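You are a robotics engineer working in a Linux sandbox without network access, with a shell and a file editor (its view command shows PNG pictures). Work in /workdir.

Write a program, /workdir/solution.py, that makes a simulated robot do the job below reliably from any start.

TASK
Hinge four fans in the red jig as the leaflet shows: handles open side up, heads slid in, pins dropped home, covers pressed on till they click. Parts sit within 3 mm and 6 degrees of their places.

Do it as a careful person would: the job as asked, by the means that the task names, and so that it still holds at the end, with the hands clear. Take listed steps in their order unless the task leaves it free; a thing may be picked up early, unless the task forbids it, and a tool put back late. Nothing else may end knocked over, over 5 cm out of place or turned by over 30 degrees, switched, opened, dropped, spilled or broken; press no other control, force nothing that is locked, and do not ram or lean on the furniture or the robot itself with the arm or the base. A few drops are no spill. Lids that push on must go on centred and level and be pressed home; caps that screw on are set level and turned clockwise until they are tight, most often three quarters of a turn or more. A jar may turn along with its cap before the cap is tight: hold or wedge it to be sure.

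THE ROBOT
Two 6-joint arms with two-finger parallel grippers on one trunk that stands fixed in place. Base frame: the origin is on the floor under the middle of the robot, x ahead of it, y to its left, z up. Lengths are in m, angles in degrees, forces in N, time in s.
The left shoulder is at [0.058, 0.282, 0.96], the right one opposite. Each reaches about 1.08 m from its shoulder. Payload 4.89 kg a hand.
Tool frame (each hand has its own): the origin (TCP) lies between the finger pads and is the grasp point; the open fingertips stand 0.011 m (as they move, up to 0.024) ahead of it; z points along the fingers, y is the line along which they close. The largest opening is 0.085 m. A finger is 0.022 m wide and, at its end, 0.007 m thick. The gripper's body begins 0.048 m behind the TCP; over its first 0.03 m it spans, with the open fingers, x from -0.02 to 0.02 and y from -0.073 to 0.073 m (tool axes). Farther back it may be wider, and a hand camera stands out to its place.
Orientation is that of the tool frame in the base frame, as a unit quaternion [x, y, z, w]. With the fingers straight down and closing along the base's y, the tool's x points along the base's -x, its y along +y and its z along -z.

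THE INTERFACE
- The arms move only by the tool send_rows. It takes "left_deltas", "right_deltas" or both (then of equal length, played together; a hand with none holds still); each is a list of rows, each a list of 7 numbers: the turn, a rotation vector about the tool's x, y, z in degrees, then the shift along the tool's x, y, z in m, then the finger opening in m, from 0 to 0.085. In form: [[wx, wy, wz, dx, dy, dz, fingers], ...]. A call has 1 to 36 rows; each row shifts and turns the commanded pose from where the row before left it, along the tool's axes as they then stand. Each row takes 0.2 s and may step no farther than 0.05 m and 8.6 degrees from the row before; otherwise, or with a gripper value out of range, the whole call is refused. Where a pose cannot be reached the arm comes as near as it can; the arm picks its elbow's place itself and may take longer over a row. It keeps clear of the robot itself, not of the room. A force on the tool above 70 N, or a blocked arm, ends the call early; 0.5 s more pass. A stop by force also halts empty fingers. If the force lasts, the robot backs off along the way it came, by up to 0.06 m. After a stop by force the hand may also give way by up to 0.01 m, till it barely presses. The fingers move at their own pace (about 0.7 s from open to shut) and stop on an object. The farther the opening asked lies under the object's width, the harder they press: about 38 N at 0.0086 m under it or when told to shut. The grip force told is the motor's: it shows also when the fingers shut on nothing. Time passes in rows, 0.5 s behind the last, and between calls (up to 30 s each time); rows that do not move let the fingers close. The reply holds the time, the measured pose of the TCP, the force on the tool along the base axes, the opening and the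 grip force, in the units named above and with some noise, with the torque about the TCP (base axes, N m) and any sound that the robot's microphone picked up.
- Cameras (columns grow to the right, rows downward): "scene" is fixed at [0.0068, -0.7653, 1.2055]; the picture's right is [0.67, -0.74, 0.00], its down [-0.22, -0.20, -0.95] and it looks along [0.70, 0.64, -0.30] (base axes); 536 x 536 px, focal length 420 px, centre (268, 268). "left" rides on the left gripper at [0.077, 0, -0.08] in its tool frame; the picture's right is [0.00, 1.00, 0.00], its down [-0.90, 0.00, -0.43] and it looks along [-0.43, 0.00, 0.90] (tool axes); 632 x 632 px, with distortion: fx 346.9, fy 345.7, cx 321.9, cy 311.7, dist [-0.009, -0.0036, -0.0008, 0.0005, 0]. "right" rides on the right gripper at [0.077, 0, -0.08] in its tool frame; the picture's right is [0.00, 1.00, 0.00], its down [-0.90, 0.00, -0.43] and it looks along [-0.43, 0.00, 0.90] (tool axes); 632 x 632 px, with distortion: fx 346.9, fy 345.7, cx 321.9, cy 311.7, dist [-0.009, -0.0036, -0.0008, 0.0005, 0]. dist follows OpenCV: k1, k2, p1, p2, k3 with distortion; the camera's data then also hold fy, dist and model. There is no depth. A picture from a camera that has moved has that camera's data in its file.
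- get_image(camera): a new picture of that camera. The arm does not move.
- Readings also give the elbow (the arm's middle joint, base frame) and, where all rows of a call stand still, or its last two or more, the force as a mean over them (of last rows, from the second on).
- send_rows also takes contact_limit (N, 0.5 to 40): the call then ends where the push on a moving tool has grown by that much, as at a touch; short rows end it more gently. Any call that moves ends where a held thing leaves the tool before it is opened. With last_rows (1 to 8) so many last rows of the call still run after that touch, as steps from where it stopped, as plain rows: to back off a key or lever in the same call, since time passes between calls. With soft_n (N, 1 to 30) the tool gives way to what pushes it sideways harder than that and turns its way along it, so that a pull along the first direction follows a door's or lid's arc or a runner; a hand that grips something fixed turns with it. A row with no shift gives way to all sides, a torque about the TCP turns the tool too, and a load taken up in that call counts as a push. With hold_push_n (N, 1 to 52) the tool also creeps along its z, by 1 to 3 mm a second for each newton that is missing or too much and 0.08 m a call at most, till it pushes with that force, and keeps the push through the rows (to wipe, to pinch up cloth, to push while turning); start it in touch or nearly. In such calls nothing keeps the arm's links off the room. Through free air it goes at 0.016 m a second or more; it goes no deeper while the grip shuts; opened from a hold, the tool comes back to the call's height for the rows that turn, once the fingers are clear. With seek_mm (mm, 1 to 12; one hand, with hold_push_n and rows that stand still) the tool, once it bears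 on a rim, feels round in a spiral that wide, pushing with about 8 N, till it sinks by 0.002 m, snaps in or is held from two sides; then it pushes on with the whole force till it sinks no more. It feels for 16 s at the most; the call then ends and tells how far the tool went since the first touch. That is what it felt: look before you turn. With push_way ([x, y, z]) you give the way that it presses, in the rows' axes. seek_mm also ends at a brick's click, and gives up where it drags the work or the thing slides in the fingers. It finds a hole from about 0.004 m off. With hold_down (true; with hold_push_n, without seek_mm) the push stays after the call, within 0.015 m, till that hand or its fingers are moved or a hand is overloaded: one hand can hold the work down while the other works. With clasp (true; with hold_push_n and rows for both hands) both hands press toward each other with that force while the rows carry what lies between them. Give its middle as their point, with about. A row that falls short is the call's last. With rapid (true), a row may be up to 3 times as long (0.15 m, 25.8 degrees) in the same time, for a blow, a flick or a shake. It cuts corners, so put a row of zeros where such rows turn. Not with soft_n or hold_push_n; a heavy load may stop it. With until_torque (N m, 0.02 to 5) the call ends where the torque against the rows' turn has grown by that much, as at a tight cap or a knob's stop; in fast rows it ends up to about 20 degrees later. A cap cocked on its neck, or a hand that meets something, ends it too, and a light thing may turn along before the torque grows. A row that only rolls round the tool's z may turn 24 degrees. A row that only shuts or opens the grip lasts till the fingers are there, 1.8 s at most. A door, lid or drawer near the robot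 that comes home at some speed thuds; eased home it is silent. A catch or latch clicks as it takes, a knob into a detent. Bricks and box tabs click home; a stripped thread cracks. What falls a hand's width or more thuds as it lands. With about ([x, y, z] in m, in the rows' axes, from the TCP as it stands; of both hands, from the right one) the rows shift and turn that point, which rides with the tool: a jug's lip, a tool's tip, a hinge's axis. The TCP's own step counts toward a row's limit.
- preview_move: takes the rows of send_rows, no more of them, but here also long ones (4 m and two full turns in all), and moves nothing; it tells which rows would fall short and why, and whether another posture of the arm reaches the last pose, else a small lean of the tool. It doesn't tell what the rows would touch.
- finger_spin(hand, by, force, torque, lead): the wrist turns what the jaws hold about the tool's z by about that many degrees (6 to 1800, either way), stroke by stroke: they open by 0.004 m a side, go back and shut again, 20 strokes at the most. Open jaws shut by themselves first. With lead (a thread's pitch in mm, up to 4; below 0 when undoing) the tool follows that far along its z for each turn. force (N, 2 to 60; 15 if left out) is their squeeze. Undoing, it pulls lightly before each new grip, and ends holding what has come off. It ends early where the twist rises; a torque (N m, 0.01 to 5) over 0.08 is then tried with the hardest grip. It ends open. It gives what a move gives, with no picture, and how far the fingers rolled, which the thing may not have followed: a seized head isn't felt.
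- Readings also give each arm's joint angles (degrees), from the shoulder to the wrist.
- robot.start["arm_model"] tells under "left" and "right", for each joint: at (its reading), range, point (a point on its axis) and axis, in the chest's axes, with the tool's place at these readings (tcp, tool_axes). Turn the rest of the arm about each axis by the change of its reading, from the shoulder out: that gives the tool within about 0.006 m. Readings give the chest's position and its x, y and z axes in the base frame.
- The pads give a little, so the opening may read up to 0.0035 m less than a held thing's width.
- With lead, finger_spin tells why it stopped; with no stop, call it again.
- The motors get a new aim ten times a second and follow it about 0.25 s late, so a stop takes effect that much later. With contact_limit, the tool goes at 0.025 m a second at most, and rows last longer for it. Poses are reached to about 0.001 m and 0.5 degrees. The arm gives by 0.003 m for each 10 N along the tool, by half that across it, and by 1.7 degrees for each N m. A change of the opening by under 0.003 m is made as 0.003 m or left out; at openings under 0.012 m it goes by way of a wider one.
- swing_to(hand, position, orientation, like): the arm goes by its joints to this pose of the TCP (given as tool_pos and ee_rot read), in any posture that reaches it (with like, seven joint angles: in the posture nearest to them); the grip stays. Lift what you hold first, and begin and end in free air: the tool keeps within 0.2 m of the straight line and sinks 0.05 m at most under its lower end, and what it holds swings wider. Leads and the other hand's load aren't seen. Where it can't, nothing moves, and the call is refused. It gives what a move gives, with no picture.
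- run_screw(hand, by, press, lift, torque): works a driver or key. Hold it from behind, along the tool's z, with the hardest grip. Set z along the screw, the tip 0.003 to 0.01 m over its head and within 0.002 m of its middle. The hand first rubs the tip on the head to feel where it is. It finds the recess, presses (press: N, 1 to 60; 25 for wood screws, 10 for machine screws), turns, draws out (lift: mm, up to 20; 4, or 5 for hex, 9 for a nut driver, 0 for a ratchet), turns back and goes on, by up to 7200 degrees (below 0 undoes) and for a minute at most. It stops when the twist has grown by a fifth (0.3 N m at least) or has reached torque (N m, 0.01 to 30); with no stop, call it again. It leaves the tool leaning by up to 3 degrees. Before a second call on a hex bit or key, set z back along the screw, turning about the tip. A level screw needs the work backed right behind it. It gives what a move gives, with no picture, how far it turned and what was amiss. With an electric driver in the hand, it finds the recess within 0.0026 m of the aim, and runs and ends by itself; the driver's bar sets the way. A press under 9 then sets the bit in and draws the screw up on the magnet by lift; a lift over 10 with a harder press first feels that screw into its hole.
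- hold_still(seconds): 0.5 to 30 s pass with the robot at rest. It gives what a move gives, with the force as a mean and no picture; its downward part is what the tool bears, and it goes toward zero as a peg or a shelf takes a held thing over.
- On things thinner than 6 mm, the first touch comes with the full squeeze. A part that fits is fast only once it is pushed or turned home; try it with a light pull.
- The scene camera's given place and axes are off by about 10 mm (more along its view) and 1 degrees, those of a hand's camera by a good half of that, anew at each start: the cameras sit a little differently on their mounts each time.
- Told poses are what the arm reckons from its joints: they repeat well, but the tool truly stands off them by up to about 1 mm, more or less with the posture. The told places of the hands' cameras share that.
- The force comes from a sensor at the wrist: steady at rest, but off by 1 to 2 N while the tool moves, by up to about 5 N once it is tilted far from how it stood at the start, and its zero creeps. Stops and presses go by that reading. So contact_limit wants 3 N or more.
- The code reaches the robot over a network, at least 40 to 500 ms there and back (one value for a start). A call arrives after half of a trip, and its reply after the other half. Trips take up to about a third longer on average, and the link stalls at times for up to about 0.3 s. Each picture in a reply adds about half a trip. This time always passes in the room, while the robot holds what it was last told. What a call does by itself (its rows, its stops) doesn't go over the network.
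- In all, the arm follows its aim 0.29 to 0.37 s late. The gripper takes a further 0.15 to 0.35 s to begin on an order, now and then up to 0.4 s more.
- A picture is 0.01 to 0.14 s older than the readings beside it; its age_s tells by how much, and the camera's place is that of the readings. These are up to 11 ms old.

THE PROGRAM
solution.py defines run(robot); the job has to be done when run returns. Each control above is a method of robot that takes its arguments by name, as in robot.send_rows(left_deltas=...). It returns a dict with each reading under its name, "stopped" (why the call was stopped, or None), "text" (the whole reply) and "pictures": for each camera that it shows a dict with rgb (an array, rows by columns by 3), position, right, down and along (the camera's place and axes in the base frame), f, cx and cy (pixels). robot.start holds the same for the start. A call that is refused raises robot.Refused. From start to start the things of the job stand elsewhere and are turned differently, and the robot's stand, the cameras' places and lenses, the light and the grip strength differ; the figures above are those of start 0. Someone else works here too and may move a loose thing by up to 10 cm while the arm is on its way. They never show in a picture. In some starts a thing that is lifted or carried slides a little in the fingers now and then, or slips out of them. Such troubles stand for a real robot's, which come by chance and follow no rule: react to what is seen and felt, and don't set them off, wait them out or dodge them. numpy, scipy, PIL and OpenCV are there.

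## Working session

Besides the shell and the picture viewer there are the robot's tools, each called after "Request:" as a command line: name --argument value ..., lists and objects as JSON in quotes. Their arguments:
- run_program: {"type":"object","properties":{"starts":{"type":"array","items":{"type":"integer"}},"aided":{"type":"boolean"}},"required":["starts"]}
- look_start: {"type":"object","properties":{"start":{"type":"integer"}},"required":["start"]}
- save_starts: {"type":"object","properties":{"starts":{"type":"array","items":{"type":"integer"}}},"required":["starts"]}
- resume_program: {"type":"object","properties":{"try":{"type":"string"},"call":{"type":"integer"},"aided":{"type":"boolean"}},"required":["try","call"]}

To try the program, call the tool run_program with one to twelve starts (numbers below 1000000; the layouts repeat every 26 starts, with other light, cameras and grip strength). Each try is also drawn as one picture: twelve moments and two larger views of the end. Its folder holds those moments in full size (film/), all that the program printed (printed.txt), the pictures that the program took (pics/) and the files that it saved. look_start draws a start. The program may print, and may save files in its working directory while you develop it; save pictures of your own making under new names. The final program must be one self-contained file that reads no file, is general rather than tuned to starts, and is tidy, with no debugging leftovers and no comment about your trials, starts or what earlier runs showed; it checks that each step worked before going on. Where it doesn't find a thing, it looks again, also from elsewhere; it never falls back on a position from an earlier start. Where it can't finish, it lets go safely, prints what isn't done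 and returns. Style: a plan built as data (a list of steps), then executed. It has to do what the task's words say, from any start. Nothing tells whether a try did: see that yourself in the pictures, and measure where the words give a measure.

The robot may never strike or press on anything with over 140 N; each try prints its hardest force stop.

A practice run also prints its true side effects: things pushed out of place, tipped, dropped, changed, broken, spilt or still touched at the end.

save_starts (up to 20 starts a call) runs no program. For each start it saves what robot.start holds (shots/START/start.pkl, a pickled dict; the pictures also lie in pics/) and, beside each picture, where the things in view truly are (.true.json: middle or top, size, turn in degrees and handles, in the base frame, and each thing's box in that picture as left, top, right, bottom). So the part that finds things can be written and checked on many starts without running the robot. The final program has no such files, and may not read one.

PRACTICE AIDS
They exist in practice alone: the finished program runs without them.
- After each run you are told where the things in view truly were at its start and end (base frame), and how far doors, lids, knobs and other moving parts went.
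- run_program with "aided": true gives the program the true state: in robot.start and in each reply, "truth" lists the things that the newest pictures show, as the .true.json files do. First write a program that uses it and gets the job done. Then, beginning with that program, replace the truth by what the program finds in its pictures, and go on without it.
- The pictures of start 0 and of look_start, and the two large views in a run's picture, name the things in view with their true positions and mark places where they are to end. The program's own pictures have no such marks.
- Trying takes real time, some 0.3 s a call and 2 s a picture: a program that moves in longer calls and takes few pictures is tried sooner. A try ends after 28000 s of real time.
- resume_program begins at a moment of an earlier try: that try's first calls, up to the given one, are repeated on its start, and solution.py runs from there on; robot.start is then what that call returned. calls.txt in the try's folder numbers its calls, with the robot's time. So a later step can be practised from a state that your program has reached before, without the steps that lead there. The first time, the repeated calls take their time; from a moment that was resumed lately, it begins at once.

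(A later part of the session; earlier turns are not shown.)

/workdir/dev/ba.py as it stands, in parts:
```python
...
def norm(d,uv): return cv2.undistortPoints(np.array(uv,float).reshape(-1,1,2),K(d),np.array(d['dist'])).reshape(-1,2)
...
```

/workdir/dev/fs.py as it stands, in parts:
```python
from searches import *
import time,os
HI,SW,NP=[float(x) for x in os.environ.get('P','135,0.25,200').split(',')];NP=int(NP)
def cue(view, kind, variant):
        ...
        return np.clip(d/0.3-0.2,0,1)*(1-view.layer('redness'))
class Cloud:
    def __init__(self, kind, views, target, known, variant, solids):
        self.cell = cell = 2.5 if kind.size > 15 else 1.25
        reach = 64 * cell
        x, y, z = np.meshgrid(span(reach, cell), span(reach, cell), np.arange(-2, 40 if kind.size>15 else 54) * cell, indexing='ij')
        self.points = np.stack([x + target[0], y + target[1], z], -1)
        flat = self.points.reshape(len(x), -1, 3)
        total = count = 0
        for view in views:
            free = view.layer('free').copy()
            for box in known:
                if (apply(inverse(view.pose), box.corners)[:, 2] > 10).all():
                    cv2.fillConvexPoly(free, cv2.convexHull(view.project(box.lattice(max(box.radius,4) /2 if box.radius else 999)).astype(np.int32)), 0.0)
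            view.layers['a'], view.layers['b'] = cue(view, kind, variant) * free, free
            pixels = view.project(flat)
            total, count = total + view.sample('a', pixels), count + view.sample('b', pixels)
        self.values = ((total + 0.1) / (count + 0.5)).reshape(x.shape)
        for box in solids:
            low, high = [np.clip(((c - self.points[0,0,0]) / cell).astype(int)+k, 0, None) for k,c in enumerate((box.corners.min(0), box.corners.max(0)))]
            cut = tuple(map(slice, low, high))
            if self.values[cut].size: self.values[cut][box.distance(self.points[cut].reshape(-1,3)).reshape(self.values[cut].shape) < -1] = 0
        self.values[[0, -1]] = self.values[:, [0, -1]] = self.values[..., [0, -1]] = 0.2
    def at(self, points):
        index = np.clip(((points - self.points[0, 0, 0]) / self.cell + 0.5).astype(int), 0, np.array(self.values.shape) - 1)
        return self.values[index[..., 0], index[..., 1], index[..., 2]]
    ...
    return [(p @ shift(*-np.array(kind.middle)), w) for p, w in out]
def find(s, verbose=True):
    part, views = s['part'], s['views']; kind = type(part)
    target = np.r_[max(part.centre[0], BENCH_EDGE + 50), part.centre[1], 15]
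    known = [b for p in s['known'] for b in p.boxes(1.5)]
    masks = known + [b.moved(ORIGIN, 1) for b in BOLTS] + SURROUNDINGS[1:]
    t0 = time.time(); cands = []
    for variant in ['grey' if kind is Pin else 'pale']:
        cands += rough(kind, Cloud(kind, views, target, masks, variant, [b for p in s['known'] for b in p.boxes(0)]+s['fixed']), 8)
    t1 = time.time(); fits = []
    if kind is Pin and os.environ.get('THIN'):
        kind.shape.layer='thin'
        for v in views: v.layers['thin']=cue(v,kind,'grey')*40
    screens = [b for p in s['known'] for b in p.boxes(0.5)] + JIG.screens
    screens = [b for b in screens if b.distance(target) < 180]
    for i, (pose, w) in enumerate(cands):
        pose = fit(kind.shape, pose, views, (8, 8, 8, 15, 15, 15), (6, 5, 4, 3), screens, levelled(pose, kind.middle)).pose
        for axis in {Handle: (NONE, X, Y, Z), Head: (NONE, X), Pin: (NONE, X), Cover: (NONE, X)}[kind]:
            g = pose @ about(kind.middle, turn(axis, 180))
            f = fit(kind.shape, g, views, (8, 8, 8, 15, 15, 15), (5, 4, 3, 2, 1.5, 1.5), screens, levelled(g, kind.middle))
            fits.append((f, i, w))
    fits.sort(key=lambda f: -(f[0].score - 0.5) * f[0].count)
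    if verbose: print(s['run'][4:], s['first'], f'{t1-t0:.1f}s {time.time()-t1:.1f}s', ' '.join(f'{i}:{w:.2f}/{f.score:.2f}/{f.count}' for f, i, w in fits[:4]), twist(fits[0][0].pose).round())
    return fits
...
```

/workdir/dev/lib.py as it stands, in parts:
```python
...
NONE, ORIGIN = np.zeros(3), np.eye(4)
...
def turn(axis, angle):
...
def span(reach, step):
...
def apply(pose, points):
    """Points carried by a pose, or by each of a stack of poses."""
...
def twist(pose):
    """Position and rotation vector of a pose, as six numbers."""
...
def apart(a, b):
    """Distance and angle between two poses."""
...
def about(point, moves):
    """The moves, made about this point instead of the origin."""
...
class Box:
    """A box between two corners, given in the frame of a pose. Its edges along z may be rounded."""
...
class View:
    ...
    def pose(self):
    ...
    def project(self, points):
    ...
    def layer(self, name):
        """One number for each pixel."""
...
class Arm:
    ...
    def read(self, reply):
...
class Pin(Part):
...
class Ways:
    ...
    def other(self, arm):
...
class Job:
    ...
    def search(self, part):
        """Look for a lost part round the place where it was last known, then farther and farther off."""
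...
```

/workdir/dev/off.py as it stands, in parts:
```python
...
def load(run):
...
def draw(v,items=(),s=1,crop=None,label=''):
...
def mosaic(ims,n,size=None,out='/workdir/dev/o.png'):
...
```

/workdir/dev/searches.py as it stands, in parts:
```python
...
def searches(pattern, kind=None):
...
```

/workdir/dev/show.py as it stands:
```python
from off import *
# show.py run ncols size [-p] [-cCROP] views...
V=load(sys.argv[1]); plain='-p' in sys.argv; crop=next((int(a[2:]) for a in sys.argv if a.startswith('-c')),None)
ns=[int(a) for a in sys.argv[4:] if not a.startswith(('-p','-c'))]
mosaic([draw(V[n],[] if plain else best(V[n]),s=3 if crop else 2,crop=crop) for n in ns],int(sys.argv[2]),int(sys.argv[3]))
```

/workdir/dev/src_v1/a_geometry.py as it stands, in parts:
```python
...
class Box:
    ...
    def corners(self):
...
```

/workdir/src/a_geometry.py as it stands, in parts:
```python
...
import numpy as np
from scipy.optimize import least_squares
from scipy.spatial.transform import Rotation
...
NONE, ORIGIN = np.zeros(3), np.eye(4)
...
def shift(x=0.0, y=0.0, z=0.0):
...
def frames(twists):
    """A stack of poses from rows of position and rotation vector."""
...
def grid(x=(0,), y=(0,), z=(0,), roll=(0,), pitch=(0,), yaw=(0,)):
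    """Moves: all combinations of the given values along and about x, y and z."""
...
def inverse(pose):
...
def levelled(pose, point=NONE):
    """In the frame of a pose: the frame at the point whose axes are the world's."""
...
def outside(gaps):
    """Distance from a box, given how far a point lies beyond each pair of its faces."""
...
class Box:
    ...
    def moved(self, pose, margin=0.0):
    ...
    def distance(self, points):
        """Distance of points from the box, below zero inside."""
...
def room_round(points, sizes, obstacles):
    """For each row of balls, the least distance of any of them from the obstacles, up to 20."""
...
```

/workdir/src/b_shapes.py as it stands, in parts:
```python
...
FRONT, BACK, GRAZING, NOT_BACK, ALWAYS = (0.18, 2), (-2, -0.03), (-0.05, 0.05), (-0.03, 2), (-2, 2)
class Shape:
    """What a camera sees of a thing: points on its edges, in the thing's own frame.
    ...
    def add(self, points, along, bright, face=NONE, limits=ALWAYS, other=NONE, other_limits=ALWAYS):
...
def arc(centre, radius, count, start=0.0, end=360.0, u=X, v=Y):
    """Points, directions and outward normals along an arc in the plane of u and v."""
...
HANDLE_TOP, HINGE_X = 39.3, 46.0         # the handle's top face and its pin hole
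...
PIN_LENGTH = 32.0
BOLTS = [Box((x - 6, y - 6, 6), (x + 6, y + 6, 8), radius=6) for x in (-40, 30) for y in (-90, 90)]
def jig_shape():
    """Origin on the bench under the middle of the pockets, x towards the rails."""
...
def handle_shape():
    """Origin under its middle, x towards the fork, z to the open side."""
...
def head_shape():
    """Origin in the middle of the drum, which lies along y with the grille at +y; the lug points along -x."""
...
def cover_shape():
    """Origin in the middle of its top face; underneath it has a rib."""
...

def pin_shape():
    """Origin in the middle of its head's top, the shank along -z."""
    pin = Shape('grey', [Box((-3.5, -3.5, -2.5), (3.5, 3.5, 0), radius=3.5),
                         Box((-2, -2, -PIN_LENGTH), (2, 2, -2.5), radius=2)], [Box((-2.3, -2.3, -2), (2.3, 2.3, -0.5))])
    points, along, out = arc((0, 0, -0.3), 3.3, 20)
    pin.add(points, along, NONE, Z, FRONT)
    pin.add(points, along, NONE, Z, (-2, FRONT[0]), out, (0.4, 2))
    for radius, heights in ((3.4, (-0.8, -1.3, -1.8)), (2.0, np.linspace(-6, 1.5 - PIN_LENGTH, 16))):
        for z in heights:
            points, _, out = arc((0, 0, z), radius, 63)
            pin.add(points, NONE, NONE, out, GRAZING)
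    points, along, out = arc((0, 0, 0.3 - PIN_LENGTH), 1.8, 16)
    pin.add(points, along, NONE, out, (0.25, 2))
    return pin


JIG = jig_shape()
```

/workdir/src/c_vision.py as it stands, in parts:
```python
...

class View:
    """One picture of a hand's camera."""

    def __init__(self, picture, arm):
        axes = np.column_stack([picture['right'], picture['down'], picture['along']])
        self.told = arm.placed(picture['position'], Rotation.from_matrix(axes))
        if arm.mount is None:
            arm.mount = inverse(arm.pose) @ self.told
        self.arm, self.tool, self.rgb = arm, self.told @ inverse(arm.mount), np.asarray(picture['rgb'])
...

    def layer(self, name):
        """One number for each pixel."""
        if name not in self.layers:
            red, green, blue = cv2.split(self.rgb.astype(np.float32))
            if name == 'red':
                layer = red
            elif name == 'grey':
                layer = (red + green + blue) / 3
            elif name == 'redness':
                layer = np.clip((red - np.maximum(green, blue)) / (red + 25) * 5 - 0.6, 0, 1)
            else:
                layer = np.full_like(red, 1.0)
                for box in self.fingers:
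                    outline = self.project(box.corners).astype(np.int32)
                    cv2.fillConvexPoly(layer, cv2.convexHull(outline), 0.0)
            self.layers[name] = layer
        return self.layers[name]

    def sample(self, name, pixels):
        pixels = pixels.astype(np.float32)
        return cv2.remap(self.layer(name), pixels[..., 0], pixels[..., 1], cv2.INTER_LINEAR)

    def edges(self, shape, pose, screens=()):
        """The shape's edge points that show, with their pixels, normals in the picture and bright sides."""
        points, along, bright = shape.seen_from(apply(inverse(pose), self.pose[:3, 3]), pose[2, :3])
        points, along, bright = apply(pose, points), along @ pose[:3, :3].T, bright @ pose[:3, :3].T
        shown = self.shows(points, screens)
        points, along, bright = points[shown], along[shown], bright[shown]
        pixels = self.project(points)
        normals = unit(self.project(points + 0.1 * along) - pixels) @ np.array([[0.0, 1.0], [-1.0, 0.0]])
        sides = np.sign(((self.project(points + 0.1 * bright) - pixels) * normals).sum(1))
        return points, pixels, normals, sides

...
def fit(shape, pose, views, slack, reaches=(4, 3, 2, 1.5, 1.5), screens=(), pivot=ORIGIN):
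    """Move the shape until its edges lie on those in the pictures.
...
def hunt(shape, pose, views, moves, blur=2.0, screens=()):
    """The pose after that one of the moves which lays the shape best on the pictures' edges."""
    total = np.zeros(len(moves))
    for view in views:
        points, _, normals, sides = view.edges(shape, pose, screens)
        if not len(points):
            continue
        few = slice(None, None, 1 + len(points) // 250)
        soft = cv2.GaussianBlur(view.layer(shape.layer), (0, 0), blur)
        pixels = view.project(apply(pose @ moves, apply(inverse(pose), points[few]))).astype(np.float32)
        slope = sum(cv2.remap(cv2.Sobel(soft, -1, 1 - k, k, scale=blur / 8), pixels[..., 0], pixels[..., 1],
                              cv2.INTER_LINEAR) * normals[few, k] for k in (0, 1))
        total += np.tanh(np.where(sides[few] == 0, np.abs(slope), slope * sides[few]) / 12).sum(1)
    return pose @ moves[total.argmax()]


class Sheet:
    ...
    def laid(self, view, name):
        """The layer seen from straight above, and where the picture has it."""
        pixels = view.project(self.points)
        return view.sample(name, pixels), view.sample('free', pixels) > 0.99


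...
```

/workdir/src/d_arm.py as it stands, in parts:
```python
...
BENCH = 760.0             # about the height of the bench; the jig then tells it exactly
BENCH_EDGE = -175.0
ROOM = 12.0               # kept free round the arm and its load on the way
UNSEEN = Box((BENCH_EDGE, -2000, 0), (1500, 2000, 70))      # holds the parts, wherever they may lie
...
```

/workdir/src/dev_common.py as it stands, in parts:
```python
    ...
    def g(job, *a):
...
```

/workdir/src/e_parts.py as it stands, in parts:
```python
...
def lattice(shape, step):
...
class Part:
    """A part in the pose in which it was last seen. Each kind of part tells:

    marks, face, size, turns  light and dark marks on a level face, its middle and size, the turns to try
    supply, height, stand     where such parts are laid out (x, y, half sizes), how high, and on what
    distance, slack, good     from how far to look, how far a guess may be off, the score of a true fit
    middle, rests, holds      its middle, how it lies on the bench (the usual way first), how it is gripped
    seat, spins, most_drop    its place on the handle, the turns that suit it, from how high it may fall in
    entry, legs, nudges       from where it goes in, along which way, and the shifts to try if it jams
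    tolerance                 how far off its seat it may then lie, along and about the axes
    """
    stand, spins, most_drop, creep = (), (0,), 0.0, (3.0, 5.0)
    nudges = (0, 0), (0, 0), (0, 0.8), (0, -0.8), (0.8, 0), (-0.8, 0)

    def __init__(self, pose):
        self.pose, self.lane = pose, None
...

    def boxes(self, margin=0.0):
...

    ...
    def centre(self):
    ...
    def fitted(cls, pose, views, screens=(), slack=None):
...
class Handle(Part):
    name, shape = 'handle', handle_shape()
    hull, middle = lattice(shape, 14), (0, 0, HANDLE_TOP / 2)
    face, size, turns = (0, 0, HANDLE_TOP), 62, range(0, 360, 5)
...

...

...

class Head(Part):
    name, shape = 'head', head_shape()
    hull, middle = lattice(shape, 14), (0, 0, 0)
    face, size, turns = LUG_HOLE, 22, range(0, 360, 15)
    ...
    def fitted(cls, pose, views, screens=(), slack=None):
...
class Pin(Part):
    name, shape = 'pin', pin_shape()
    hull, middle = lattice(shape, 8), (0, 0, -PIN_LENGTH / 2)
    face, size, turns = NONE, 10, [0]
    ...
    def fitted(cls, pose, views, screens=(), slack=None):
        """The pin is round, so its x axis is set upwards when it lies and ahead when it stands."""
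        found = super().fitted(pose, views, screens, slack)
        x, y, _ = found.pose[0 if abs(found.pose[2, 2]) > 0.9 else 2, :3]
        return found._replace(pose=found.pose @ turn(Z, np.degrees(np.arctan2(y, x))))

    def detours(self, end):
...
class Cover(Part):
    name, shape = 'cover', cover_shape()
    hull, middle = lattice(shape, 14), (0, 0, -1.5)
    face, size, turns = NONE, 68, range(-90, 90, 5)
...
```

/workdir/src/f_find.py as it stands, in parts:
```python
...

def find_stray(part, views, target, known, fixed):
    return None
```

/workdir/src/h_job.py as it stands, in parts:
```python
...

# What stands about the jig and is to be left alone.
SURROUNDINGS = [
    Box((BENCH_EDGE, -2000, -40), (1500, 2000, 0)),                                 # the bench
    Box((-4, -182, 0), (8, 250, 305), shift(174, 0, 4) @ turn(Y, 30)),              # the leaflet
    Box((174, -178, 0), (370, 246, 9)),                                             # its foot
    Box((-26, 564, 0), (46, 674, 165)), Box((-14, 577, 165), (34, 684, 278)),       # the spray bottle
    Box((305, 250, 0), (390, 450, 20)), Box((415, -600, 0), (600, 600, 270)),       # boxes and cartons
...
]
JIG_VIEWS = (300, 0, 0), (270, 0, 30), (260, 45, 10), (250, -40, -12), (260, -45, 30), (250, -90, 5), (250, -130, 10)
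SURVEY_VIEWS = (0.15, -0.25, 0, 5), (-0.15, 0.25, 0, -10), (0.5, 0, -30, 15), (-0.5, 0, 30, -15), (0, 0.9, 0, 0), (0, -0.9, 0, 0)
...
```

View /workdir/dev/o.png

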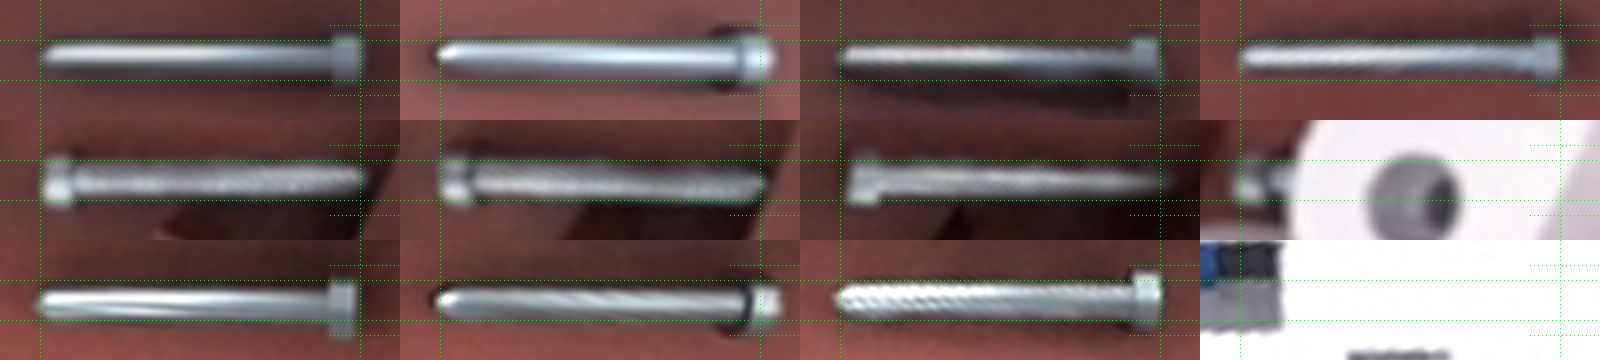

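```bash
cd /workdir/dev; python3 - <<'E'
s=open('fs.py').read()
s=s.replace("def find(s,","""def outline():
    pin = Shape('thin', Pin.shape.solids, Pin.shape.screens)
    R=[float(x) for x in os.environ.get('R','3.3,1.9,1.3').split(',')]
    points, along, out = arc((0, 0, -0.3), 3.3, 20)
    pin.add(points, along, -out, Z, FRONT, out, BACK)
    pin.add(points, along, -Z, Z, (-2, FRONT[0]), out, (0.4, 2))
    for radius, heights in ((R[0], np.linspace(-0.7,-2.2,6)), (R[1], np.linspace(-5, 4 - PIN_LENGTH, 12)), (R[2], (0.9-PIN_LENGTH,1.1-PIN_LENGTH))):
        for z in heights:
            points, _, out = arc((0, 0, z), radius, 63)
            pin.add(points, NONE, -out, out, GRAZING, Z, (-0.9, 0.9))
    return pin
OUT=outline()
def find(s,""")
s=s.replace("        kind.shape.layer='thin'\n","        kind.shape=OUT\n").replace("cue(v,kind,'grey')*40","cue(v,kind,'grey')*GAIN").replace("import time,os","import time,os\nGAIN=float(os.environ.get('G',40))")
s=s.replace("    if verbose: print","""    top=fits[0][0]; twin=max([f for f in fits if apart(f[0].pose@about(kind.middle,turn(X,180)),top.pose)[0]<6] or fits[-1:],key=lambda f:(f[0].score-.5)*f[0].count)
    fits=[fits[0],twin]
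    if verbose: print""")
open('fs.py','w').write(s)
E
(R=3.5,2.2,1.6 THIN=1 python3 fs.py '019*' pin 70 8 200 > a.txt 2>&1) & THIN=1 python3 fs.py '019*' pin 70 8 200; wait; cat a.txt
```

```text
start0 65 1.1s 1.3s 3:0.64/0.66/271 4:0.59/0.47/263 [ -5.  -0.  10. 101.  38. 105.]
start0 75 0.9s 0.8s 4:0.59/0.60/296 0:0.61/0.28/208 [-104. -133.   37.   -3.   -1. -139.]
start3 74 0.9s 1.1s 4:0.64/0.77/205 0:0.67/0.64/199 [  65.   -6.   10.   60. -112.  127.]
start3 85 0.8s 1.1s 2:0.59/0.63/265 0:0.63/0.57/251 [ -79. -121.    4. -106.   57. -125.]
start4 72 1.0s 1.2s 5:0.50/0.61/180 0:0.55/0.46/170 [-25. -21.   9. 103.  39. 107.]
start4 80 1.0s 1.2s 5:0.55/0.78/218 4:0.59/0.53/217 [  60.    8.   10. -104.  -32. -108.]
start6 70 0.9s 1.3s 3:0.51/0.58/232 0:0.54/0.41/253 [ 21.   9.  10. -44.  79. -30.]
start6 77 1.0s 1.3s 4:0.48/0.58/230 1:0.49/0.43/219 [ 21.   9.  11. 123.  22. 128.]
start7 69 1.0s 1.1s 6:0.57/0.80/205 1:0.69/0.48/211 [  44. -172.   10. -124.   -1. -129.]
start7 75 0.8s 0.8s 1:0.63/0.58/321 5:0.52/0.38/291 [-113.  -53.   37.   -0.    0.  136.]
start8 61 0.9s 1.2s 7:0.53/0.64/245 7:0.53/0.54/294 [-61.  -9.  11.  64.  46.  66.]
start8 67 0.8s 1.0s 2:0.62/0.65/339 7:0.60/0.34/291 [-119.  -53.   37.   -1.    0.  -54.]
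start0 65 1.1s 1.3s 2:0.65/0.64/271 1:0.66/0.37/237 [-5. -1. 10. 65. 69. 66.]
start0 75 0.9s 0.8s 4:0.59/0.65/336 3:0.59/0.32/202 [-104. -133.   37.   -2.   -2. -137.]
start3 74 1.0s 1.1s 4:0.64/0.63/215 2:0.65/0.55/171 [  66.   -6.    9.   61. -113.  125.]
start3 85 0.8s 1.1s 5:0.57/0.60/259 6:0.56/0.45/270 [ -79. -121.    3.  117.  -42.  125.]
start4 72 0.9s 1.2s 2:0.53/0.55/180 5:0.50/0.49/187 [-24. -21.  11.  54.  71.  62.]
start4 80 0.9s 1.2s 4:0.59/0.70/240 5:0.55/0.50/216 [ 60.   8.  10. -96.  12. -72.]
start6 70 0.9s 1.3s 2:0.52/0.47/232 0:0.54/0.33/242 [ 22.   9.  10. 120.  30. 124.]
start6 77 1.0s 1.2s 3:0.48/0.45/213 1:0.49/0.31/219 [21.  9. 10. 73. 70. 86.]
start7 69 1.0s 1.1s 5:0.60/0.59/197 2:0.68/0.38/205 [  44. -172.    9. -105.   34. -106.]
start7 75 0.8s 0.8s 5:0.52/0.68/311 5:0.52/0.46/300 [-113.  -53.   37.   -0.   -1.   48.]
start8 61 0.9s 1.2s 7:0.53/0.53/323 7:0.53/0.42/313 [-61.  -9.  11.  61.  44.  67.]
start8 67 0.8s 1.0s 2:0.62/0.61/339 6:0.60/0.37/225 [-119.  -53.   37.   -1.   -1.  -55.]
```

```bash
cd /workdir; grep -n "STEP mount pin" runs/019_start4/out.txt | head -3; awk '/STEP mount pin/{f=1} f{print; n++} n>32{exit}' runs/019_start4/out.txt | cut -c1-170; cd dev; python3 show.py 019_start4 4 400 -p -c200 67 68 69 72
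```

```text
94:[204 532] STEP mount pin 135.0
96:[204 532] STEP mount pin 135.0
98:[204 532] STEP mount pin 45.0
[204 532] STEP mount pin 135.0
[204 532] TROUBLE no handle
[204 532] STEP mount pin 135.0
[204 532] TROUBLE no handle
[204 532] STEP mount pin 45.0
[204 532]  grip pin right cost 1.5 at [-116.1  -36.9   36.    -0.3   -0.1    0. ] start 0.0 10.0 hold 8 0.0 lean 8
[206 538]   see pin v66 [-116.   -36.8   36.    -0.1   -0.2    0. ] d [ 0.13  0.1  -0.01  0.11 -0.1  -0.  ] sc 0.61 102
[211 546]   load pin v67 d [ 0.01  0.68  1.51  0.03 -0.02 -0.03] sc [0.84, 0.82] w 6.7
[213 551]   load pin v68 d [-0.   -0.21 -1.37 -0.59  0.01  0.01] sc [0.79, 0.8] w 6.7
[213 551]   see handle v68 [-0.8 45.1 14.5 -0.   0.  -0. ] d [-0.06 -0.47 -0.44  0.   -0.13  0.01] sc 0.8 240
[214 553]   ease left 0.48 [-0.31  0.42  0.43] F [-0.1  0.5  0.3]
[215 555]   ease left 1.39 [0.1  0.41 1.38] F [1.  0.5 3.5]
[219 560]   see handle v69 [-0.6 45.2 14.7 -0.1 -0.   0.3] d [ 0.17  0.11  0.23 -0.07 -0.04  0.28] sc 0.77 266
[221 567]     right STOP stopped in row 9 (right hand): touch at [50.67 45.47 82.47] F [0.8 0.8 0.7] w 0.0
[223 571]   press 8 N: height over seat 2.93
[225 576]     right STOP stopped in row 9 (right hand): touch at [50.37 45.37 82.17] F [0.5 1.1 1.1] w 0.0
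[227 581]   press 20 N: height over seat 1.43
[227 581] STEP mount pin -45.0
[227 581]  grip pin right cost 1.4 at [-121.3  -76.5   36.1    0.2   -0.1   -0. ] start 0.0 10.0 hold 6 0.0 lean 0
[229 586]   see pin v70 [-121.2  -76.4   36.     0.1   -0.1   -0. ] d [ 0.11  0.08 -0.03 -0.09 -0.04  0.  ] sc 0.57 100
[234 594]   load pin v71 d [ 0.    0.35  0.8  -1.91 -0.02  0.  ] sc [0.88, 1.0] w 6.7
[235 594] EMULATED DROP pin
[236 600]     right STOP the held thing left the tool at [ 0.41 -0.97 73.48] F [-0.2  0.1  0.2] w 0.0
[236 600] TROUBLE the right arm was held up: the held thing left the tool
[239 605] STEP mount pin -45.0
[239 605] SEARCH pin [ 0.4 -0.3 64.6 -0.1  0.1  0.4] from v 72
[249 631] NOT FOUND pin [ 0.4 -0.3 64.6 -0.1  0.1  0.4] to v 76
[249 631]  grip pin right cost 1.4 at [-126.6 -116.2   36.1   -0.4    0.1   -0. ] start 0.0 10.0 hold 6 0.0 lean 0
[251 638]   see pin v77 [-126.6 -116.3   36.    -0.3    0.    -0. ] d [-0.01 -0.19 -0.03  0.15 -0.04  0.  ] sc 0.6 100
[256 646]   load pin v78 d [ 0.    0.43  0.63 -0.16 -0.02 -0.  ] sc [0.93, 0.98] w 6.7
[258 652]   load pin v79 d [ 0.   -0.11 -1.73 -0.4  -0.    0.  ] sc [0.63, 0.36] w 6.7
[258 652]   see handle v79 [ -0.5 -44.2  14.7  -0.    0.1  -0. ] d [ 0.23  0.27 -0.23 -0.    0.   -0.06] sc 0.95 92
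[259 654]   ease left -0.16 [-0.23 -0.49 -0.26] F [-0.2  0.   0.7]
```

View /workdir/dev/o.png

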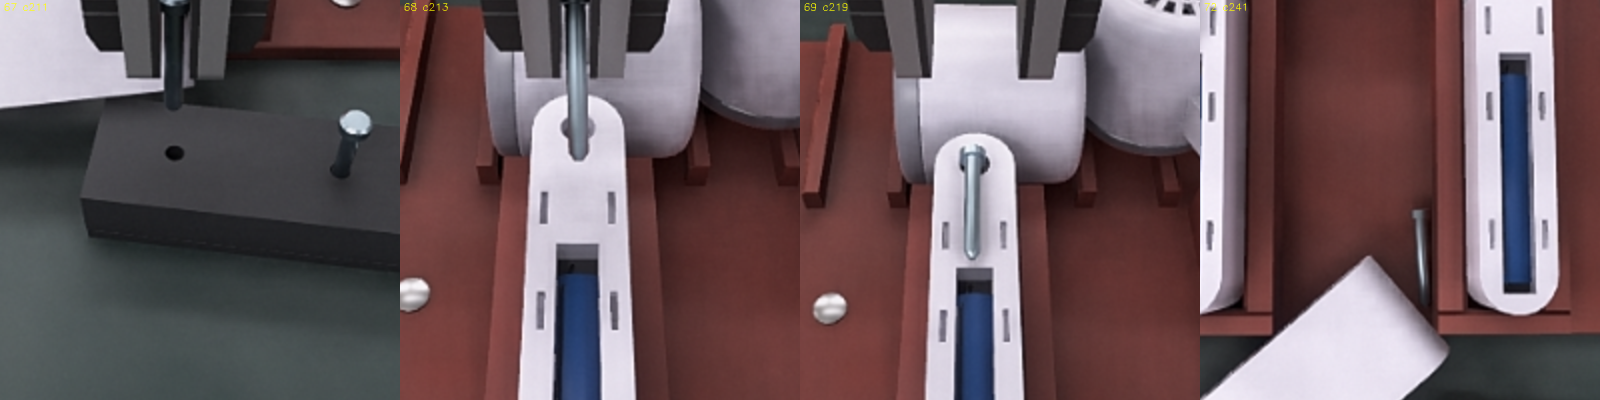

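```bash
cd /workdir/dev; python3 - <<'E'
s=open('fs.py').read()
s=s.replace("            view.layers['a']","""            for box in WINDOWS:
                cv2.fillConvexPoly(free, cv2.convexHull(view.project(box.corners).astype(np.int32)), 1.0)
            free*=view.layer('free')
            view.layers['a']""")
s=s.replace("    t0 = time.time(); cands = []","""    t0 = time.time(); cands = []
    WINDOWS[:]=[Box((18,-8,HANDLE_TOP),(54,8,HANDLE_TOP),p.pose) for p in s['known'] if p.name=='handle' and kind is Pin]""")
s=s.replace("class Cloud","WINDOWS=[]\nclass Cloud")
s=s.replace("    if verbose: print","    fits+=[f for f in allf if np.linalg.norm(apply(f[0].pose,kind.middle)-apply(top.pose,kind.middle))>10][:1]\n    if verbose: print").replace("    top=fits[0][0];","    allf=fits;top=fits[0][0];").replace("twist(fits[0][0].pose).round())","twist(fits[0][0].pose).round(), twist(fits[-1][0].pose).round()[:3])")
open('fs.py','w').write(s)
E
THIN=1 python3 fs.py '019*' pin 70 8 200
```

```text
start0 65 0.9s 1.2s 4:0.65/0.64/266 7:0.63/0.49/253 0:0.69/0.64/69 [-5. -0. 10. 70. 66. 72.] [56. 34. 35.]
start0 75 0.8s 0.8s 4:0.59/0.60/296 0:0.61/0.28/208 5:0.55/0.26/252 [-104. -133.   37.   -3.   -1. -139.] [-105. -134.   20.]
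start3 74 0.8s 1.0s 1:0.62/0.75/214 1:0.62/0.62/188 6:0.52/0.30/89 [  65.   -7.   10.   60. -110.  127.] [58. 21. 40.]
start3 85 0.8s 1.1s 2:0.59/0.63/265 0:0.63/0.57/251 7:0.56/0.44/239 [ -79. -121.    4. -106.   57. -125.] [ -68. -126.    4.]
start4 72 0.8s 1.1s 1:0.56/0.57/246 1:0.56/0.58/160 0:0.56/0.58/203 [  49.   45.   55. -125.    2. -125.] [-25. -21.  10.]
start4 80 0.8s 1.2s 0:0.58/0.76/230 3:0.56/0.46/205 4:0.56/0.57/65 [ 60.   8.  10. -99.   1. -82.] [55. 33. 31.]
start6 70 0.8s 1.1s 3:0.53/0.59/230 3:0.53/0.39/261 2:0.53/0.00/0 [ 21.   9.  10. 123.  24. 127.] [ 29. -42.  14.]
start6 77 0.8s 1.0s 7:0.51/0.58/24 7:0.51/0.46/48 1:0.54/0.00/0 [ 64. -64.  40. 131. -11.  64.] [ 28. -46.  13.]
start7 69 0.8s 0.9s 7:0.53/0.81/217 1:0.57/0.49/206 2:0.55/0.00/0 [  44. -172.   10.   97.   43.  102.] [  49. -136.   14.]
start7 75 0.9s 0.9s 1:0.63/0.58/321 5:0.52/0.38/291 [-113.  -53.   37.   -0.    0.  136.] [-111.  -52.    6.]
start8 61 0.8s 1.2s 5:0.55/0.52/262 5:0.55/0.33/243 0:0.60/0.00/0 [-68.  -9.   5.  80. -32.  36.] [ 74. -22.   3.]
start8 67 0.8s 1.0s 2:0.62/0.65/339 7:0.60/0.34/291 1:0.63/0.55/278 [-119.  -53.   37.   -1.    0.  -54.] [-69.  -6.   2.]
```

```bash
cd /workdir/dev; ls ../runs | tr '\n' ' ' | cut -c1-1500; cat > t.py <<'E'
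from searches import *
import re
ims=[]
for r in sorted(glob.glob('/workdir/runs/01[89]*')):
    V=load(r.split('/')[-1]); kind=None; todo=[]
    for l in open(r+'/out.txt'):
        m=re.search(r'STEP mount (\w+)',l)
        if m: kind=m[1]; n=0
        m=re.search(r'see handle v(\d+)',l)
        if m and kind in('pin','head'): 
            n+=1
            if n==2: todo.append((kind,int(m[1])))
    for kind,i in [t for t in todo if t[0]=='pin']+[t for t in todo if t[0]=='head'][:1]:
        v=V[i]; h=[f for f in v.fits if f[0]=='handle'][0][1]
        a,b=np.meshgrid(span(10,0.2),span(10,0.2)); P=apply(h@Pin.seat,np.stack([-b,-a,0*a],-1).reshape(-1,3)).reshape(a.shape+(3,)); q=v.project(P).astype(np.float32)
        im=cv2.remap(v.rgb[:,:,::-1].copy(),q[...,0],q[...,1],cv2.INTER_CUBIC); g=im.mean(2); rr=np.hypot(a,b)
        cv2.putText(im,f'{kind[0]} {np.percentile(g[rr<2.6],20)/np.median(g[(rr>6)&(rr<8)]):.2f}',(2,12),0,0.4,(0,0,255),1); ims.append(im)
mosaic(ims,10,150)
E
python3 t.py
```

```text
002_start1 004_start0 005_start0 006_start0 007_start0 008_start0 009_start0 009_start5 010_start1 010_start10 010_start11 010_start12 010_start13 010_start2 010_start3 010_start4 010_start6 010_start7 010_start8 010_start9 011_start0 012_start0 013_start0 014_start0 015_start2 016_start1 016_start2 017_start14 017_start15 017_start16 017_start17 017_start18 017_start19 017_start20 017_start21 017_start22 017_start23 017_start24 017_start25 018_start24 019_start0 019_start3 019_start4 019_start6 019_start7 019_start8 
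```

View /workdir/dev/o.png

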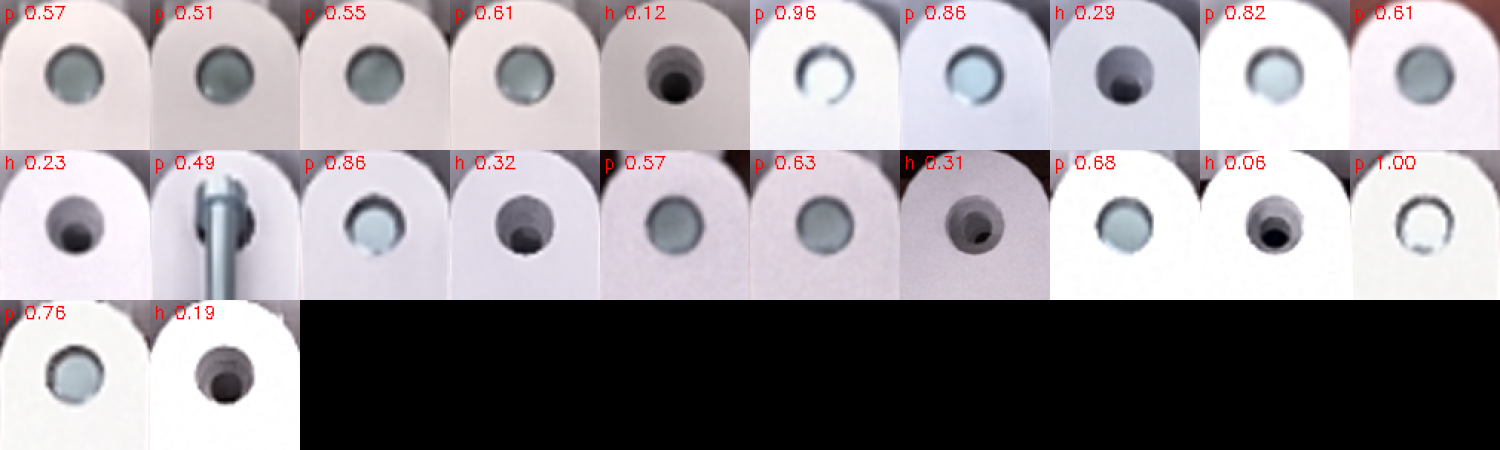

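```bash
cd /workdir; cp -r src src_019; python3 - <<'E'
import re
def sub(f,a,b,n=1):
    s=open(f'src/{f}').read(); assert a in s,(f,a); open(f'src/{f}','w').write(s.replace(a,b,n))
def cut(f,a,b,new):
    s=open(f'src/{f}').read(); i=s.index(a); j=s.index(b,i) if b else len(s); open(f'src/{f}','w').write(s[:i]+new+s[j:])
cut('b_shapes.py','def pin_shape','JIG = jig_shape','''def pin_shape(layer):
    """Origin in the middle of its head's top, the shank along -z. Being shiny, it has no bright side in grey."""
    pin = Shape(layer, [Box((-3.5, -3.5, -2.5), (3.5, 3.5, 0), radius=3.5),
                        Box((-2, -2, -PIN_LENGTH), (2, 2, -2.5), radius=2)], [Box((-2.3, -2.3, -2), (2.3, 2.3, -0.5))])
    pale = layer != 'grey'
    points, along, out = arc((0, 0, -0.3), 3.3, 20)
    pin.add(points, along, -out * pale, Z, FRONT, out, BACK if pale else ALWAYS)
    pin.add(points, along, -Z * pale, Z, (-2, FRONT[0]), out, (0.4, 2))
    for radius, top, bottom, count in ((3.3, -0.7, -2.2, 6), (1.9, -5, -28, 12), (1.3, -30.9, -31.1, 2)):
        for z in np.linspace(top, bottom, count):
            points, _, out = arc((0, 0, z), radius, 63)
            pin.add(points, NONE, -out * pale, out, GRAZING, Z, (-0.9, 0.9))
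    points, along, out = arc((0, 0, 0.5 - PIN_LENGTH), 0.9, 8)
    pin.add(points, along, Z * pale, out, (0.25, 2))
    return pin


''')
cut('c_vision.py','    def layer(self','    def sample','''    def free_of(self, boxes):
        """A picture that is 1 where neither the fingers nor any of the boxes show, else 0."""
        free = np.ones(self.rgb.shape[:2], np.float32)
        for box in self.fingers + boxes:
            points = box.lattice(box.radius / 2 or 100)
            points = points[apply(inverse(self.pose), points)[:, 2] > 1]
            if len(points):
                cv2.fillConvexPoly(free, cv2.convexHull(self.project(points).astype(np.int32)), 0.0)
        return free

    def layer(self, name):
        if name not in self.layers:
            self.layers[name] = LAYERS[name](self.rgb.astype(np.float32))
        return self.layers[name]

''')
cut('c_vision.py','    def sample','    def edges','')
sub('c_vision.py','class View:','''def redness(rgb):
    return np.clip((rgb[..., 0] - rgb[..., 1:].max(2)) / (rgb[..., 0] + 25) * 5 - 0.6, 0, 1)


def paleness(rgb):
    """From 0 on the mat and the jig to 1 on white and grey plastic."""
    pale = cv2.GaussianBlur(rgb[..., ::2].min(2), (0, 0), 1)
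    return np.clip(np.log2(np.maximum(pale, 70) / 70), 0, 1)


def thinness(rgb):
    """1 on narrow things that stand out from what is round them and are not red."""
    ratio = (cv2.GaussianBlur(rgb, (0, 0), 0.7) + 25) / (cv2.medianBlur(rgb.astype(np.uint8), 25) + np.float32(25))
    return np.clip(np.abs(np.log(ratio)).max(2) / 0.3 - 0.2, 0, 1) * (1 - redness(rgb))


LAYERS = {'red': lambda rgb: rgb[..., 0].copy(), 'grey': lambda rgb: rgb.mean(2), 'redness': redness,
          'pale': paleness, 'thin': thinness, 'streak': lambda rgb: 40 * thinness(rgb)}


def sample(picture, pixels):
    pixels = pixels.astype(np.float32)
    return cv2.remap(picture, pixels[..., 0], pixels[..., 1], cv2.INTER_LINEAR)


class View:''')
sub('c_vision.py',"return view.sample(name, pixels), view.sample('free', pixels) > 0.99","return sample(view.layer(name), pixels), sample(view.free_of([]), pixels) > 0.99")
sub('c_vision.py',"""        pixels = view.project(apply(pose @ moves, apply(inverse(pose), points[few]))).astype(np.float32)
        slope = sum(cv2.remap(cv2.Sobel(soft, -1, 1 - k, k, scale=blur / 8), pixels[..., 0], pixels[..., 1],
                              cv2.INTER_LINEAR) * normals[few, k] for k in (0, 1))
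""","""        pixels = view.project(apply(pose @ moves, apply(inverse(pose), points[few])))
        slope = sum(sample(cv2.Sobel(soft, -1, 1 - k, k, scale=blur / 8), pixels) * normals[few, k] for k in (0, 1))
""")
sub('a_geometry.py','from scipy.optimize','from scipy.ndimage import uniform_filter\nfrom scipy.optimize')

sub('e_parts.py','''    middle, rests, holds ''','''    cue, cell, outline        for one astray: the layer in which it stands out, how finely to look, its edges
    twins, perches            the turns that leave it looking alike, and how it may come to lie on a handle
    middle, rests, holds ''')
sub('e_parts.py',"    stand, spins, most_drop, creep = (), (0,), 0.0, (3.0, 5.0)\n","    stand, perches, spins, most_drop, creep = (), (), (0,), 0.0, (3.0, 5.0)\n    cue, cell, twins = 'pale', 2.5, grid(roll=(0, 180))\n")
sub('e_parts.py',"    name, shape = 'handle', handle_shape()\n","    name = 'handle'\n    shape = outline = handle_shape()\n    twins = np.array([turn(axis, 180) for axis in (NONE, X, Y, Z)])\n")
sub('e_parts.py',"    name, shape = 'head', head_shape()\n","    name = 'head'\n    shape = outline = head_shape()\n    twins = np.array([spin @ flip for spin in grid(pitch=range(0, 360, 30)) for flip in Part.twins])\n")
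sub('e_parts.py',"    name, shape = 'pin', pin_shape()\n","""    name, shape, outline = 'pin', pin_shape('grey'), pin_shape('streak')
    cue, cell = 'thin', 1.25
    perches = [(shift(z=10), grid(z=np.arange(-10, 20))),
               (shift(2, 0, 2) @ turn(Y, 90), grid(span(1, 1), span(6, 1.5), np.arange(-10, 7, 2), span(45, 5)))]
""")
sub('e_parts.py',"    name, shape = 'cover', cover_shape()\n","    name = 'cover'\n    shape = outline = cover_shape()\n    perches = [(shift(z=2), grid(span(42, 3), span(12, 2), yaw=span(24, 3)))]\n")
sub('e_parts.py','''        found = super().fitted(pose, views, screens, slack)
        x, y, _ = found.pose[0 if abs(found.pose[2, 2]) > 0.9 else 2, :3]
        return found._replace(pose=found.pose @ turn(Z, np.degrees(np.arctan2(y, x))))
''','''        x, y, _ = pose[0 if abs(pose[2, 2]) > 0.9 else 2, :3]
        return super().fitted(pose @ turn(Z, np.degrees(np.arctan2(y, x))), views, screens, slack)

    @staticmethod
    def shows_flush(view, seat):
        """Whether the hole at the seat is filled by a pin's head, with nothing lying round it."""
        rings = np.array([arc(NONE, radius, 36)[0] for radius in (0.8, 1.6, 2.4, 6.5)])
        grey = sample(view.layer('grey'), view.project(apply(seat, rings)))
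        white = np.median(grey[-1])
        return np.percentile(grey[:-1], 20) > 0.42 * white and grey[-1].min() > 0.75 * white
''')
cut('f_find.py','def find_stray',None,'''class Cloud:
    """A block of space whose cells tell how much they look like a kind of part, over all pictures that show them."""

    def __init__(self, kind, views, target, masks, solids):
        self.kind, cell = kind, kind.cell
        axes = target[0] + span(64 * cell, cell), target[1] + span(64 * cell, cell), np.arange(-2, 54) * cell
        self.points = np.stack(np.meshgrid(*axes, indexing='ij'), -1)
        total, count = 0.1, 0.5
        for view in views:
            free, pixels = view.free_of(masks), view.project(self.points.reshape(len(self.points), -1, 3))
            total, count = total + sample(view.layer(kind.cue) * free, pixels), count + sample(free, pixels)
        self.values = (total / count).reshape(self.points.shape[:3])
        for box in solids:
            block = tuple(map(slice, self.index(box.corners.min(0)), self.index(box.corners.max(0)) + 1))
            self.values[block][box.distance(self.points[block][None, None].reshape(-1, 3)).reshape(self.values[block].shape) < -1] = 0
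        self.values[[0, -1]] = self.values[:, [0, -1]] = self.values[..., -1] = 0.2
        self.skin, self.halo = (np.vstack([box.moved(shift(*-np.array(kind.middle)), out * cell).lattice(step * cell)
                                           for box in kind.shape.solids]) for out, step in ((-0.3, 5.5), (2.6, 8)))
        self.halo = self.halo[room_round((self.halo + kind.middle)[:, None], 0.0, kind.shape.solids) > cell]

    def index(self, points):
        return np.clip(((points - self.points[0, 0, 0]) / self.kind.cell + 0.5).astype(int), 0, np.array(self.values.shape) - 1)

    def worth(self, poses, weight):
        """For each pose of the part's middle: how much it looks like the part on its skin, less that just outside."""
        skin, halo = (self.values[tuple(self.index(apply(poses, points)).T)].mean(0) for points in (self.skin, self.halo))
        return skin - weight * halo

    def likely_poses(self, rng, count=8, seeds=40000):
        """Random poses, most of them near the ways in which the part rests, each bettered by trial."""
        kind, chances = self.kind, np.maximum(self.values - uniform_filter(self.values, 31), 1e-3).astype(float).ravel() ** 4
        tilts = rng.normal(size=(seeds, 3)) * (1, 1, 0) * rng.choice([0, 10, 40], (seeds, 1))
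        poses = frames(np.c_[0 * tilts, tilts]) @ rng.choice(grid(yaw=range(360)), seeds) @ rng.choice(kind.rests, seeds)
        poses[:, :3, 3] = rng.choice(self.points.reshape(-1, 3), seeds, p=chances / chances.sum())
        poses = poses[np.argsort(-self.worth(poses, 0.6))[:300]]
        for size in np.geomspace(6, 1, 150):
            steps = rng.normal(0, size, (len(poses), 6)) * rng.random((len(poses), 6)) ** 2
            tried = poses @ frames(steps * np.repeat([0.6 * kind.cell, 4], 3))
            better = self.worth(tried, 0.25) > self.worth(poses, 0.25)
            poses[better] = tried[better]
        chosen = []
        for pose in poses[np.argsort(-self.worth(poses, 0.6))]:
            gaps = (apart(pose, other) for other in chosen)
            if len(chosen) < count and all(way > 5 * kind.cell or 25 < angle < 155 for way, angle in gaps):
                chosen.append(pose)
        return [pose @ shift(*-np.array(kind.middle)) for pose in chosen]


def find_stray(part, views, target, known, fixed, rng):
    """The pose of a part of this kind that lies anyhow near the target and is none of those known, or None."""
    kind = type(part)
    boxes = [box for other in known for box in other.boxes()]
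    screens = [box.moved(ORIGIN, 0.5) for box in boxes + JIG.screens if box.distance(target) < 200]
    cloud = Cloud(kind, views, target, [box.moved(ORIGIN, 1.5) for box in boxes + BOLTS + SURROUNDINGS[1:]], boxes + fixed)
    guesses = cloud.likely_poses(rng) + [part.pose]
    seats = [other.pose @ kind.seat for other in known if isinstance(other, Handle) and other.lane is not None]
    guesses += [hunt(kind.outline, seat @ perch, views, moves, 1.0) for seat in seats for perch, moves in kind.perches]

    def ranked(poses):
        fits = [fit(kind.outline, pose, views, (8, 8, 8, 15, 15, 15), (6, 4, 3, 2, 1.5, 1.5), screens, levelled(pose, kind.middle))
                for pose in poses]
        others = [other.centre for other in known if isinstance(other, kind)]
        fits = [found for found in fits
                if all(np.linalg.norm(apply(found.pose, kind.middle) - centre) > 3 for centre in others)]
        return sorted(fits, key=lambda found: (0.4 - found.score) * found.count)

    twins = about(kind.middle, kind.twins)
    fits = ranked([found.pose @ twin for found in ranked(guesses)[:4] for twin in twins])
    return fits[0] if fits else None
''')
s=open('src/h_job.py').read(); i=s.index('# What stands about'); j=s.index('JIG_VIEWS')
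sur=s[i:j]; open('src/h_job.py','w').write(s[:i]+s[j:]); open('src/b_shapes.py','a').write('') 
sub('b_shapes.py','JIG = jig_shape()\n','JIG = jig_shape()\nBENCH_EDGE = -175.0\n\n'+sur)
sub('d_arm.py','BENCH_EDGE = -175.0\n','')
E
./build.sh; cd dev; cat > fs.py <<'E'
from searches import *
import time
if __name__ == '__main__':
  for kind in sys.argv[2].split(','):
    ims = []
    for s in searches(sys.argv[1], kind):
        part=s['part']; t=time.time(); target = np.r_[max(part.centre[0], BENCH_EDGE + 50), part.centre[1], 15]
        f = find_stray(part,s['views'],target,s['known'],s['fixed'],np.random.default_rng(int(sys.argv[3]))); c = 70 if kind=='pin' else 200
        print(kind,s['run'][4:],s['first'],f'{time.time()-t:.1f}s {f.score:.2f} {f.count}',apply(f.pose,part.middle).round(),f.pose[:3,2].round(1))
        for i in (0, 2): ims.append(draw(s['views'][i], [(part.outline, f.pose)], s=max(1, 400 // c), crop=(apply(f.pose, s['part'].middle), c), label=s['run'][4:] + f' {f.score:.2f}'))
    mosaic(ims, 8, 200, out=f'/workdir/dev/o_{kind}.png')
E
python3 fs.py '019*' pin,cover 0 > a.txt 2>&1 & python3 fs.py '019*' handle,head 0; wait; cat a.txt
```

```text
1751 solution.py
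handle start0 42 2.7s 0.95 755 [ 56. 357.  20.] [-0.  0.  1.]
handle start3 27 3.0s 0.92 752 [-100.  128.   19.] [-0.  0.  1.]
handle start4 31 3.1s 0.89 667 [-82.  17.  24.] [0.7 0.1 0.7]
handle start4 108 3.3s 0.80 530 [-92.  26.  14.] [0.8 0.7 0.1]
handle start6 35 2.6s 0.81 426 [-11. 349.  10.] [-1.  -0.2 -0. ]
handle start7 35 2.9s 0.89 591 [117. 301.  11.] [ 0.4 -0.9 -0. ]
handle start7 44 2.8s 0.93 754 [ 19. 291.  19.] [-0.  0.  1.]
handle start8 34 2.6s 0.94 711 [103. 397.  20.] [-0. -0.  1.]
head start3 53 7.7s 0.86 623 [ 112. -189.   40.] [-0.   0.8  0.6]
head start3 60 6.9s 0.87 519 [  94. -205.   32.] [-0.5 -0.1  0.8]
head start3 67 6.8s 0.80 521 [  83. -223.   31.] [-0.4  0.2  0.9]
head start4 50 7.8s 0.87 526 [109. -65.  41.] [-0.3  0.3  0.9]
head start4 57 7.4s 0.91 503 [ 19. 220.  28.] [0. 0. 1.]
head start6 46 7.5s 0.84 535 [120.  33.  40.] [0.  0.2 1. ]
head start6 53 7.8s 0.84 542 [115.  41.  37.] [-0.1  0.1  1. ]
head start7 50 7.0s 0.92 500 [   7. -262.   32.] [0. 0. 1.]
pin start0 65 3.3s 0.60 288 [-21.  -0.  10.] [ 1. -0.  0.]
pin start0 75 2.6s 0.57 347 [-104. -133.   21.] [0. 0. 1.]
pin start3 74 2.9s 0.69 232 [58.  9. 10.] [ 0.4 -0.9  0.1]
pin start3 85 2.7s 0.59 281 [ -94. -114.    4.] [ 0.9 -0.4  0. ]
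pin start4 72 3.1s 0.55 281 [32. 45. 55.] [1. 0. 0.]
pin start4 80 3.1s 0.71 219 [47. -1.  9.] [0.8 0.6 0.1]
pin start6 70 3.0s 0.55 267 [ 5.  6. 10.] [1.  0.2 0. ]
pin start6 77 2.8s 0.57 241 [ 5.  6. 10.] [1.  0.2 0. ]
pin start7 69 2.6s 0.77 218 [  28. -173.    9.] [1.  0.  0.1]
pin start7 75 2.4s 0.54 338 [-113.  -53.   21.] [-0.  0.  1.]
pin start8 61 3.0s 0.60 293 [-75.  -5.   6.] [ 0.9 -0.2  0.3]
pin start8 67 2.6s 0.63 323 [-119.  -53.   21.] [0. 0. 1.]
cover start0 86 2.1s 0.98 147 [-1. 93. 41.] [-0.   0.4  0.9]
cover start0 92 1.6s 1.00 162 [-73. 348.  15.] [-0.  0.  1.]
cover start0 98 1.5s 1.00 154 [-58. 370.  15.] [-0.  0.  1.]
cover start4 95 1.8s 0.96 270 [ -9. 242.   1.] [ 0. -0. -1.]
cover start6 99 1.5s 0.89 154 [-84. 338.  17.] [0. 0. 1.]
cover start6 105 1.5s 0.95 149 [-85. 338.  17.] [ 0.  -0.1  1. ]
```

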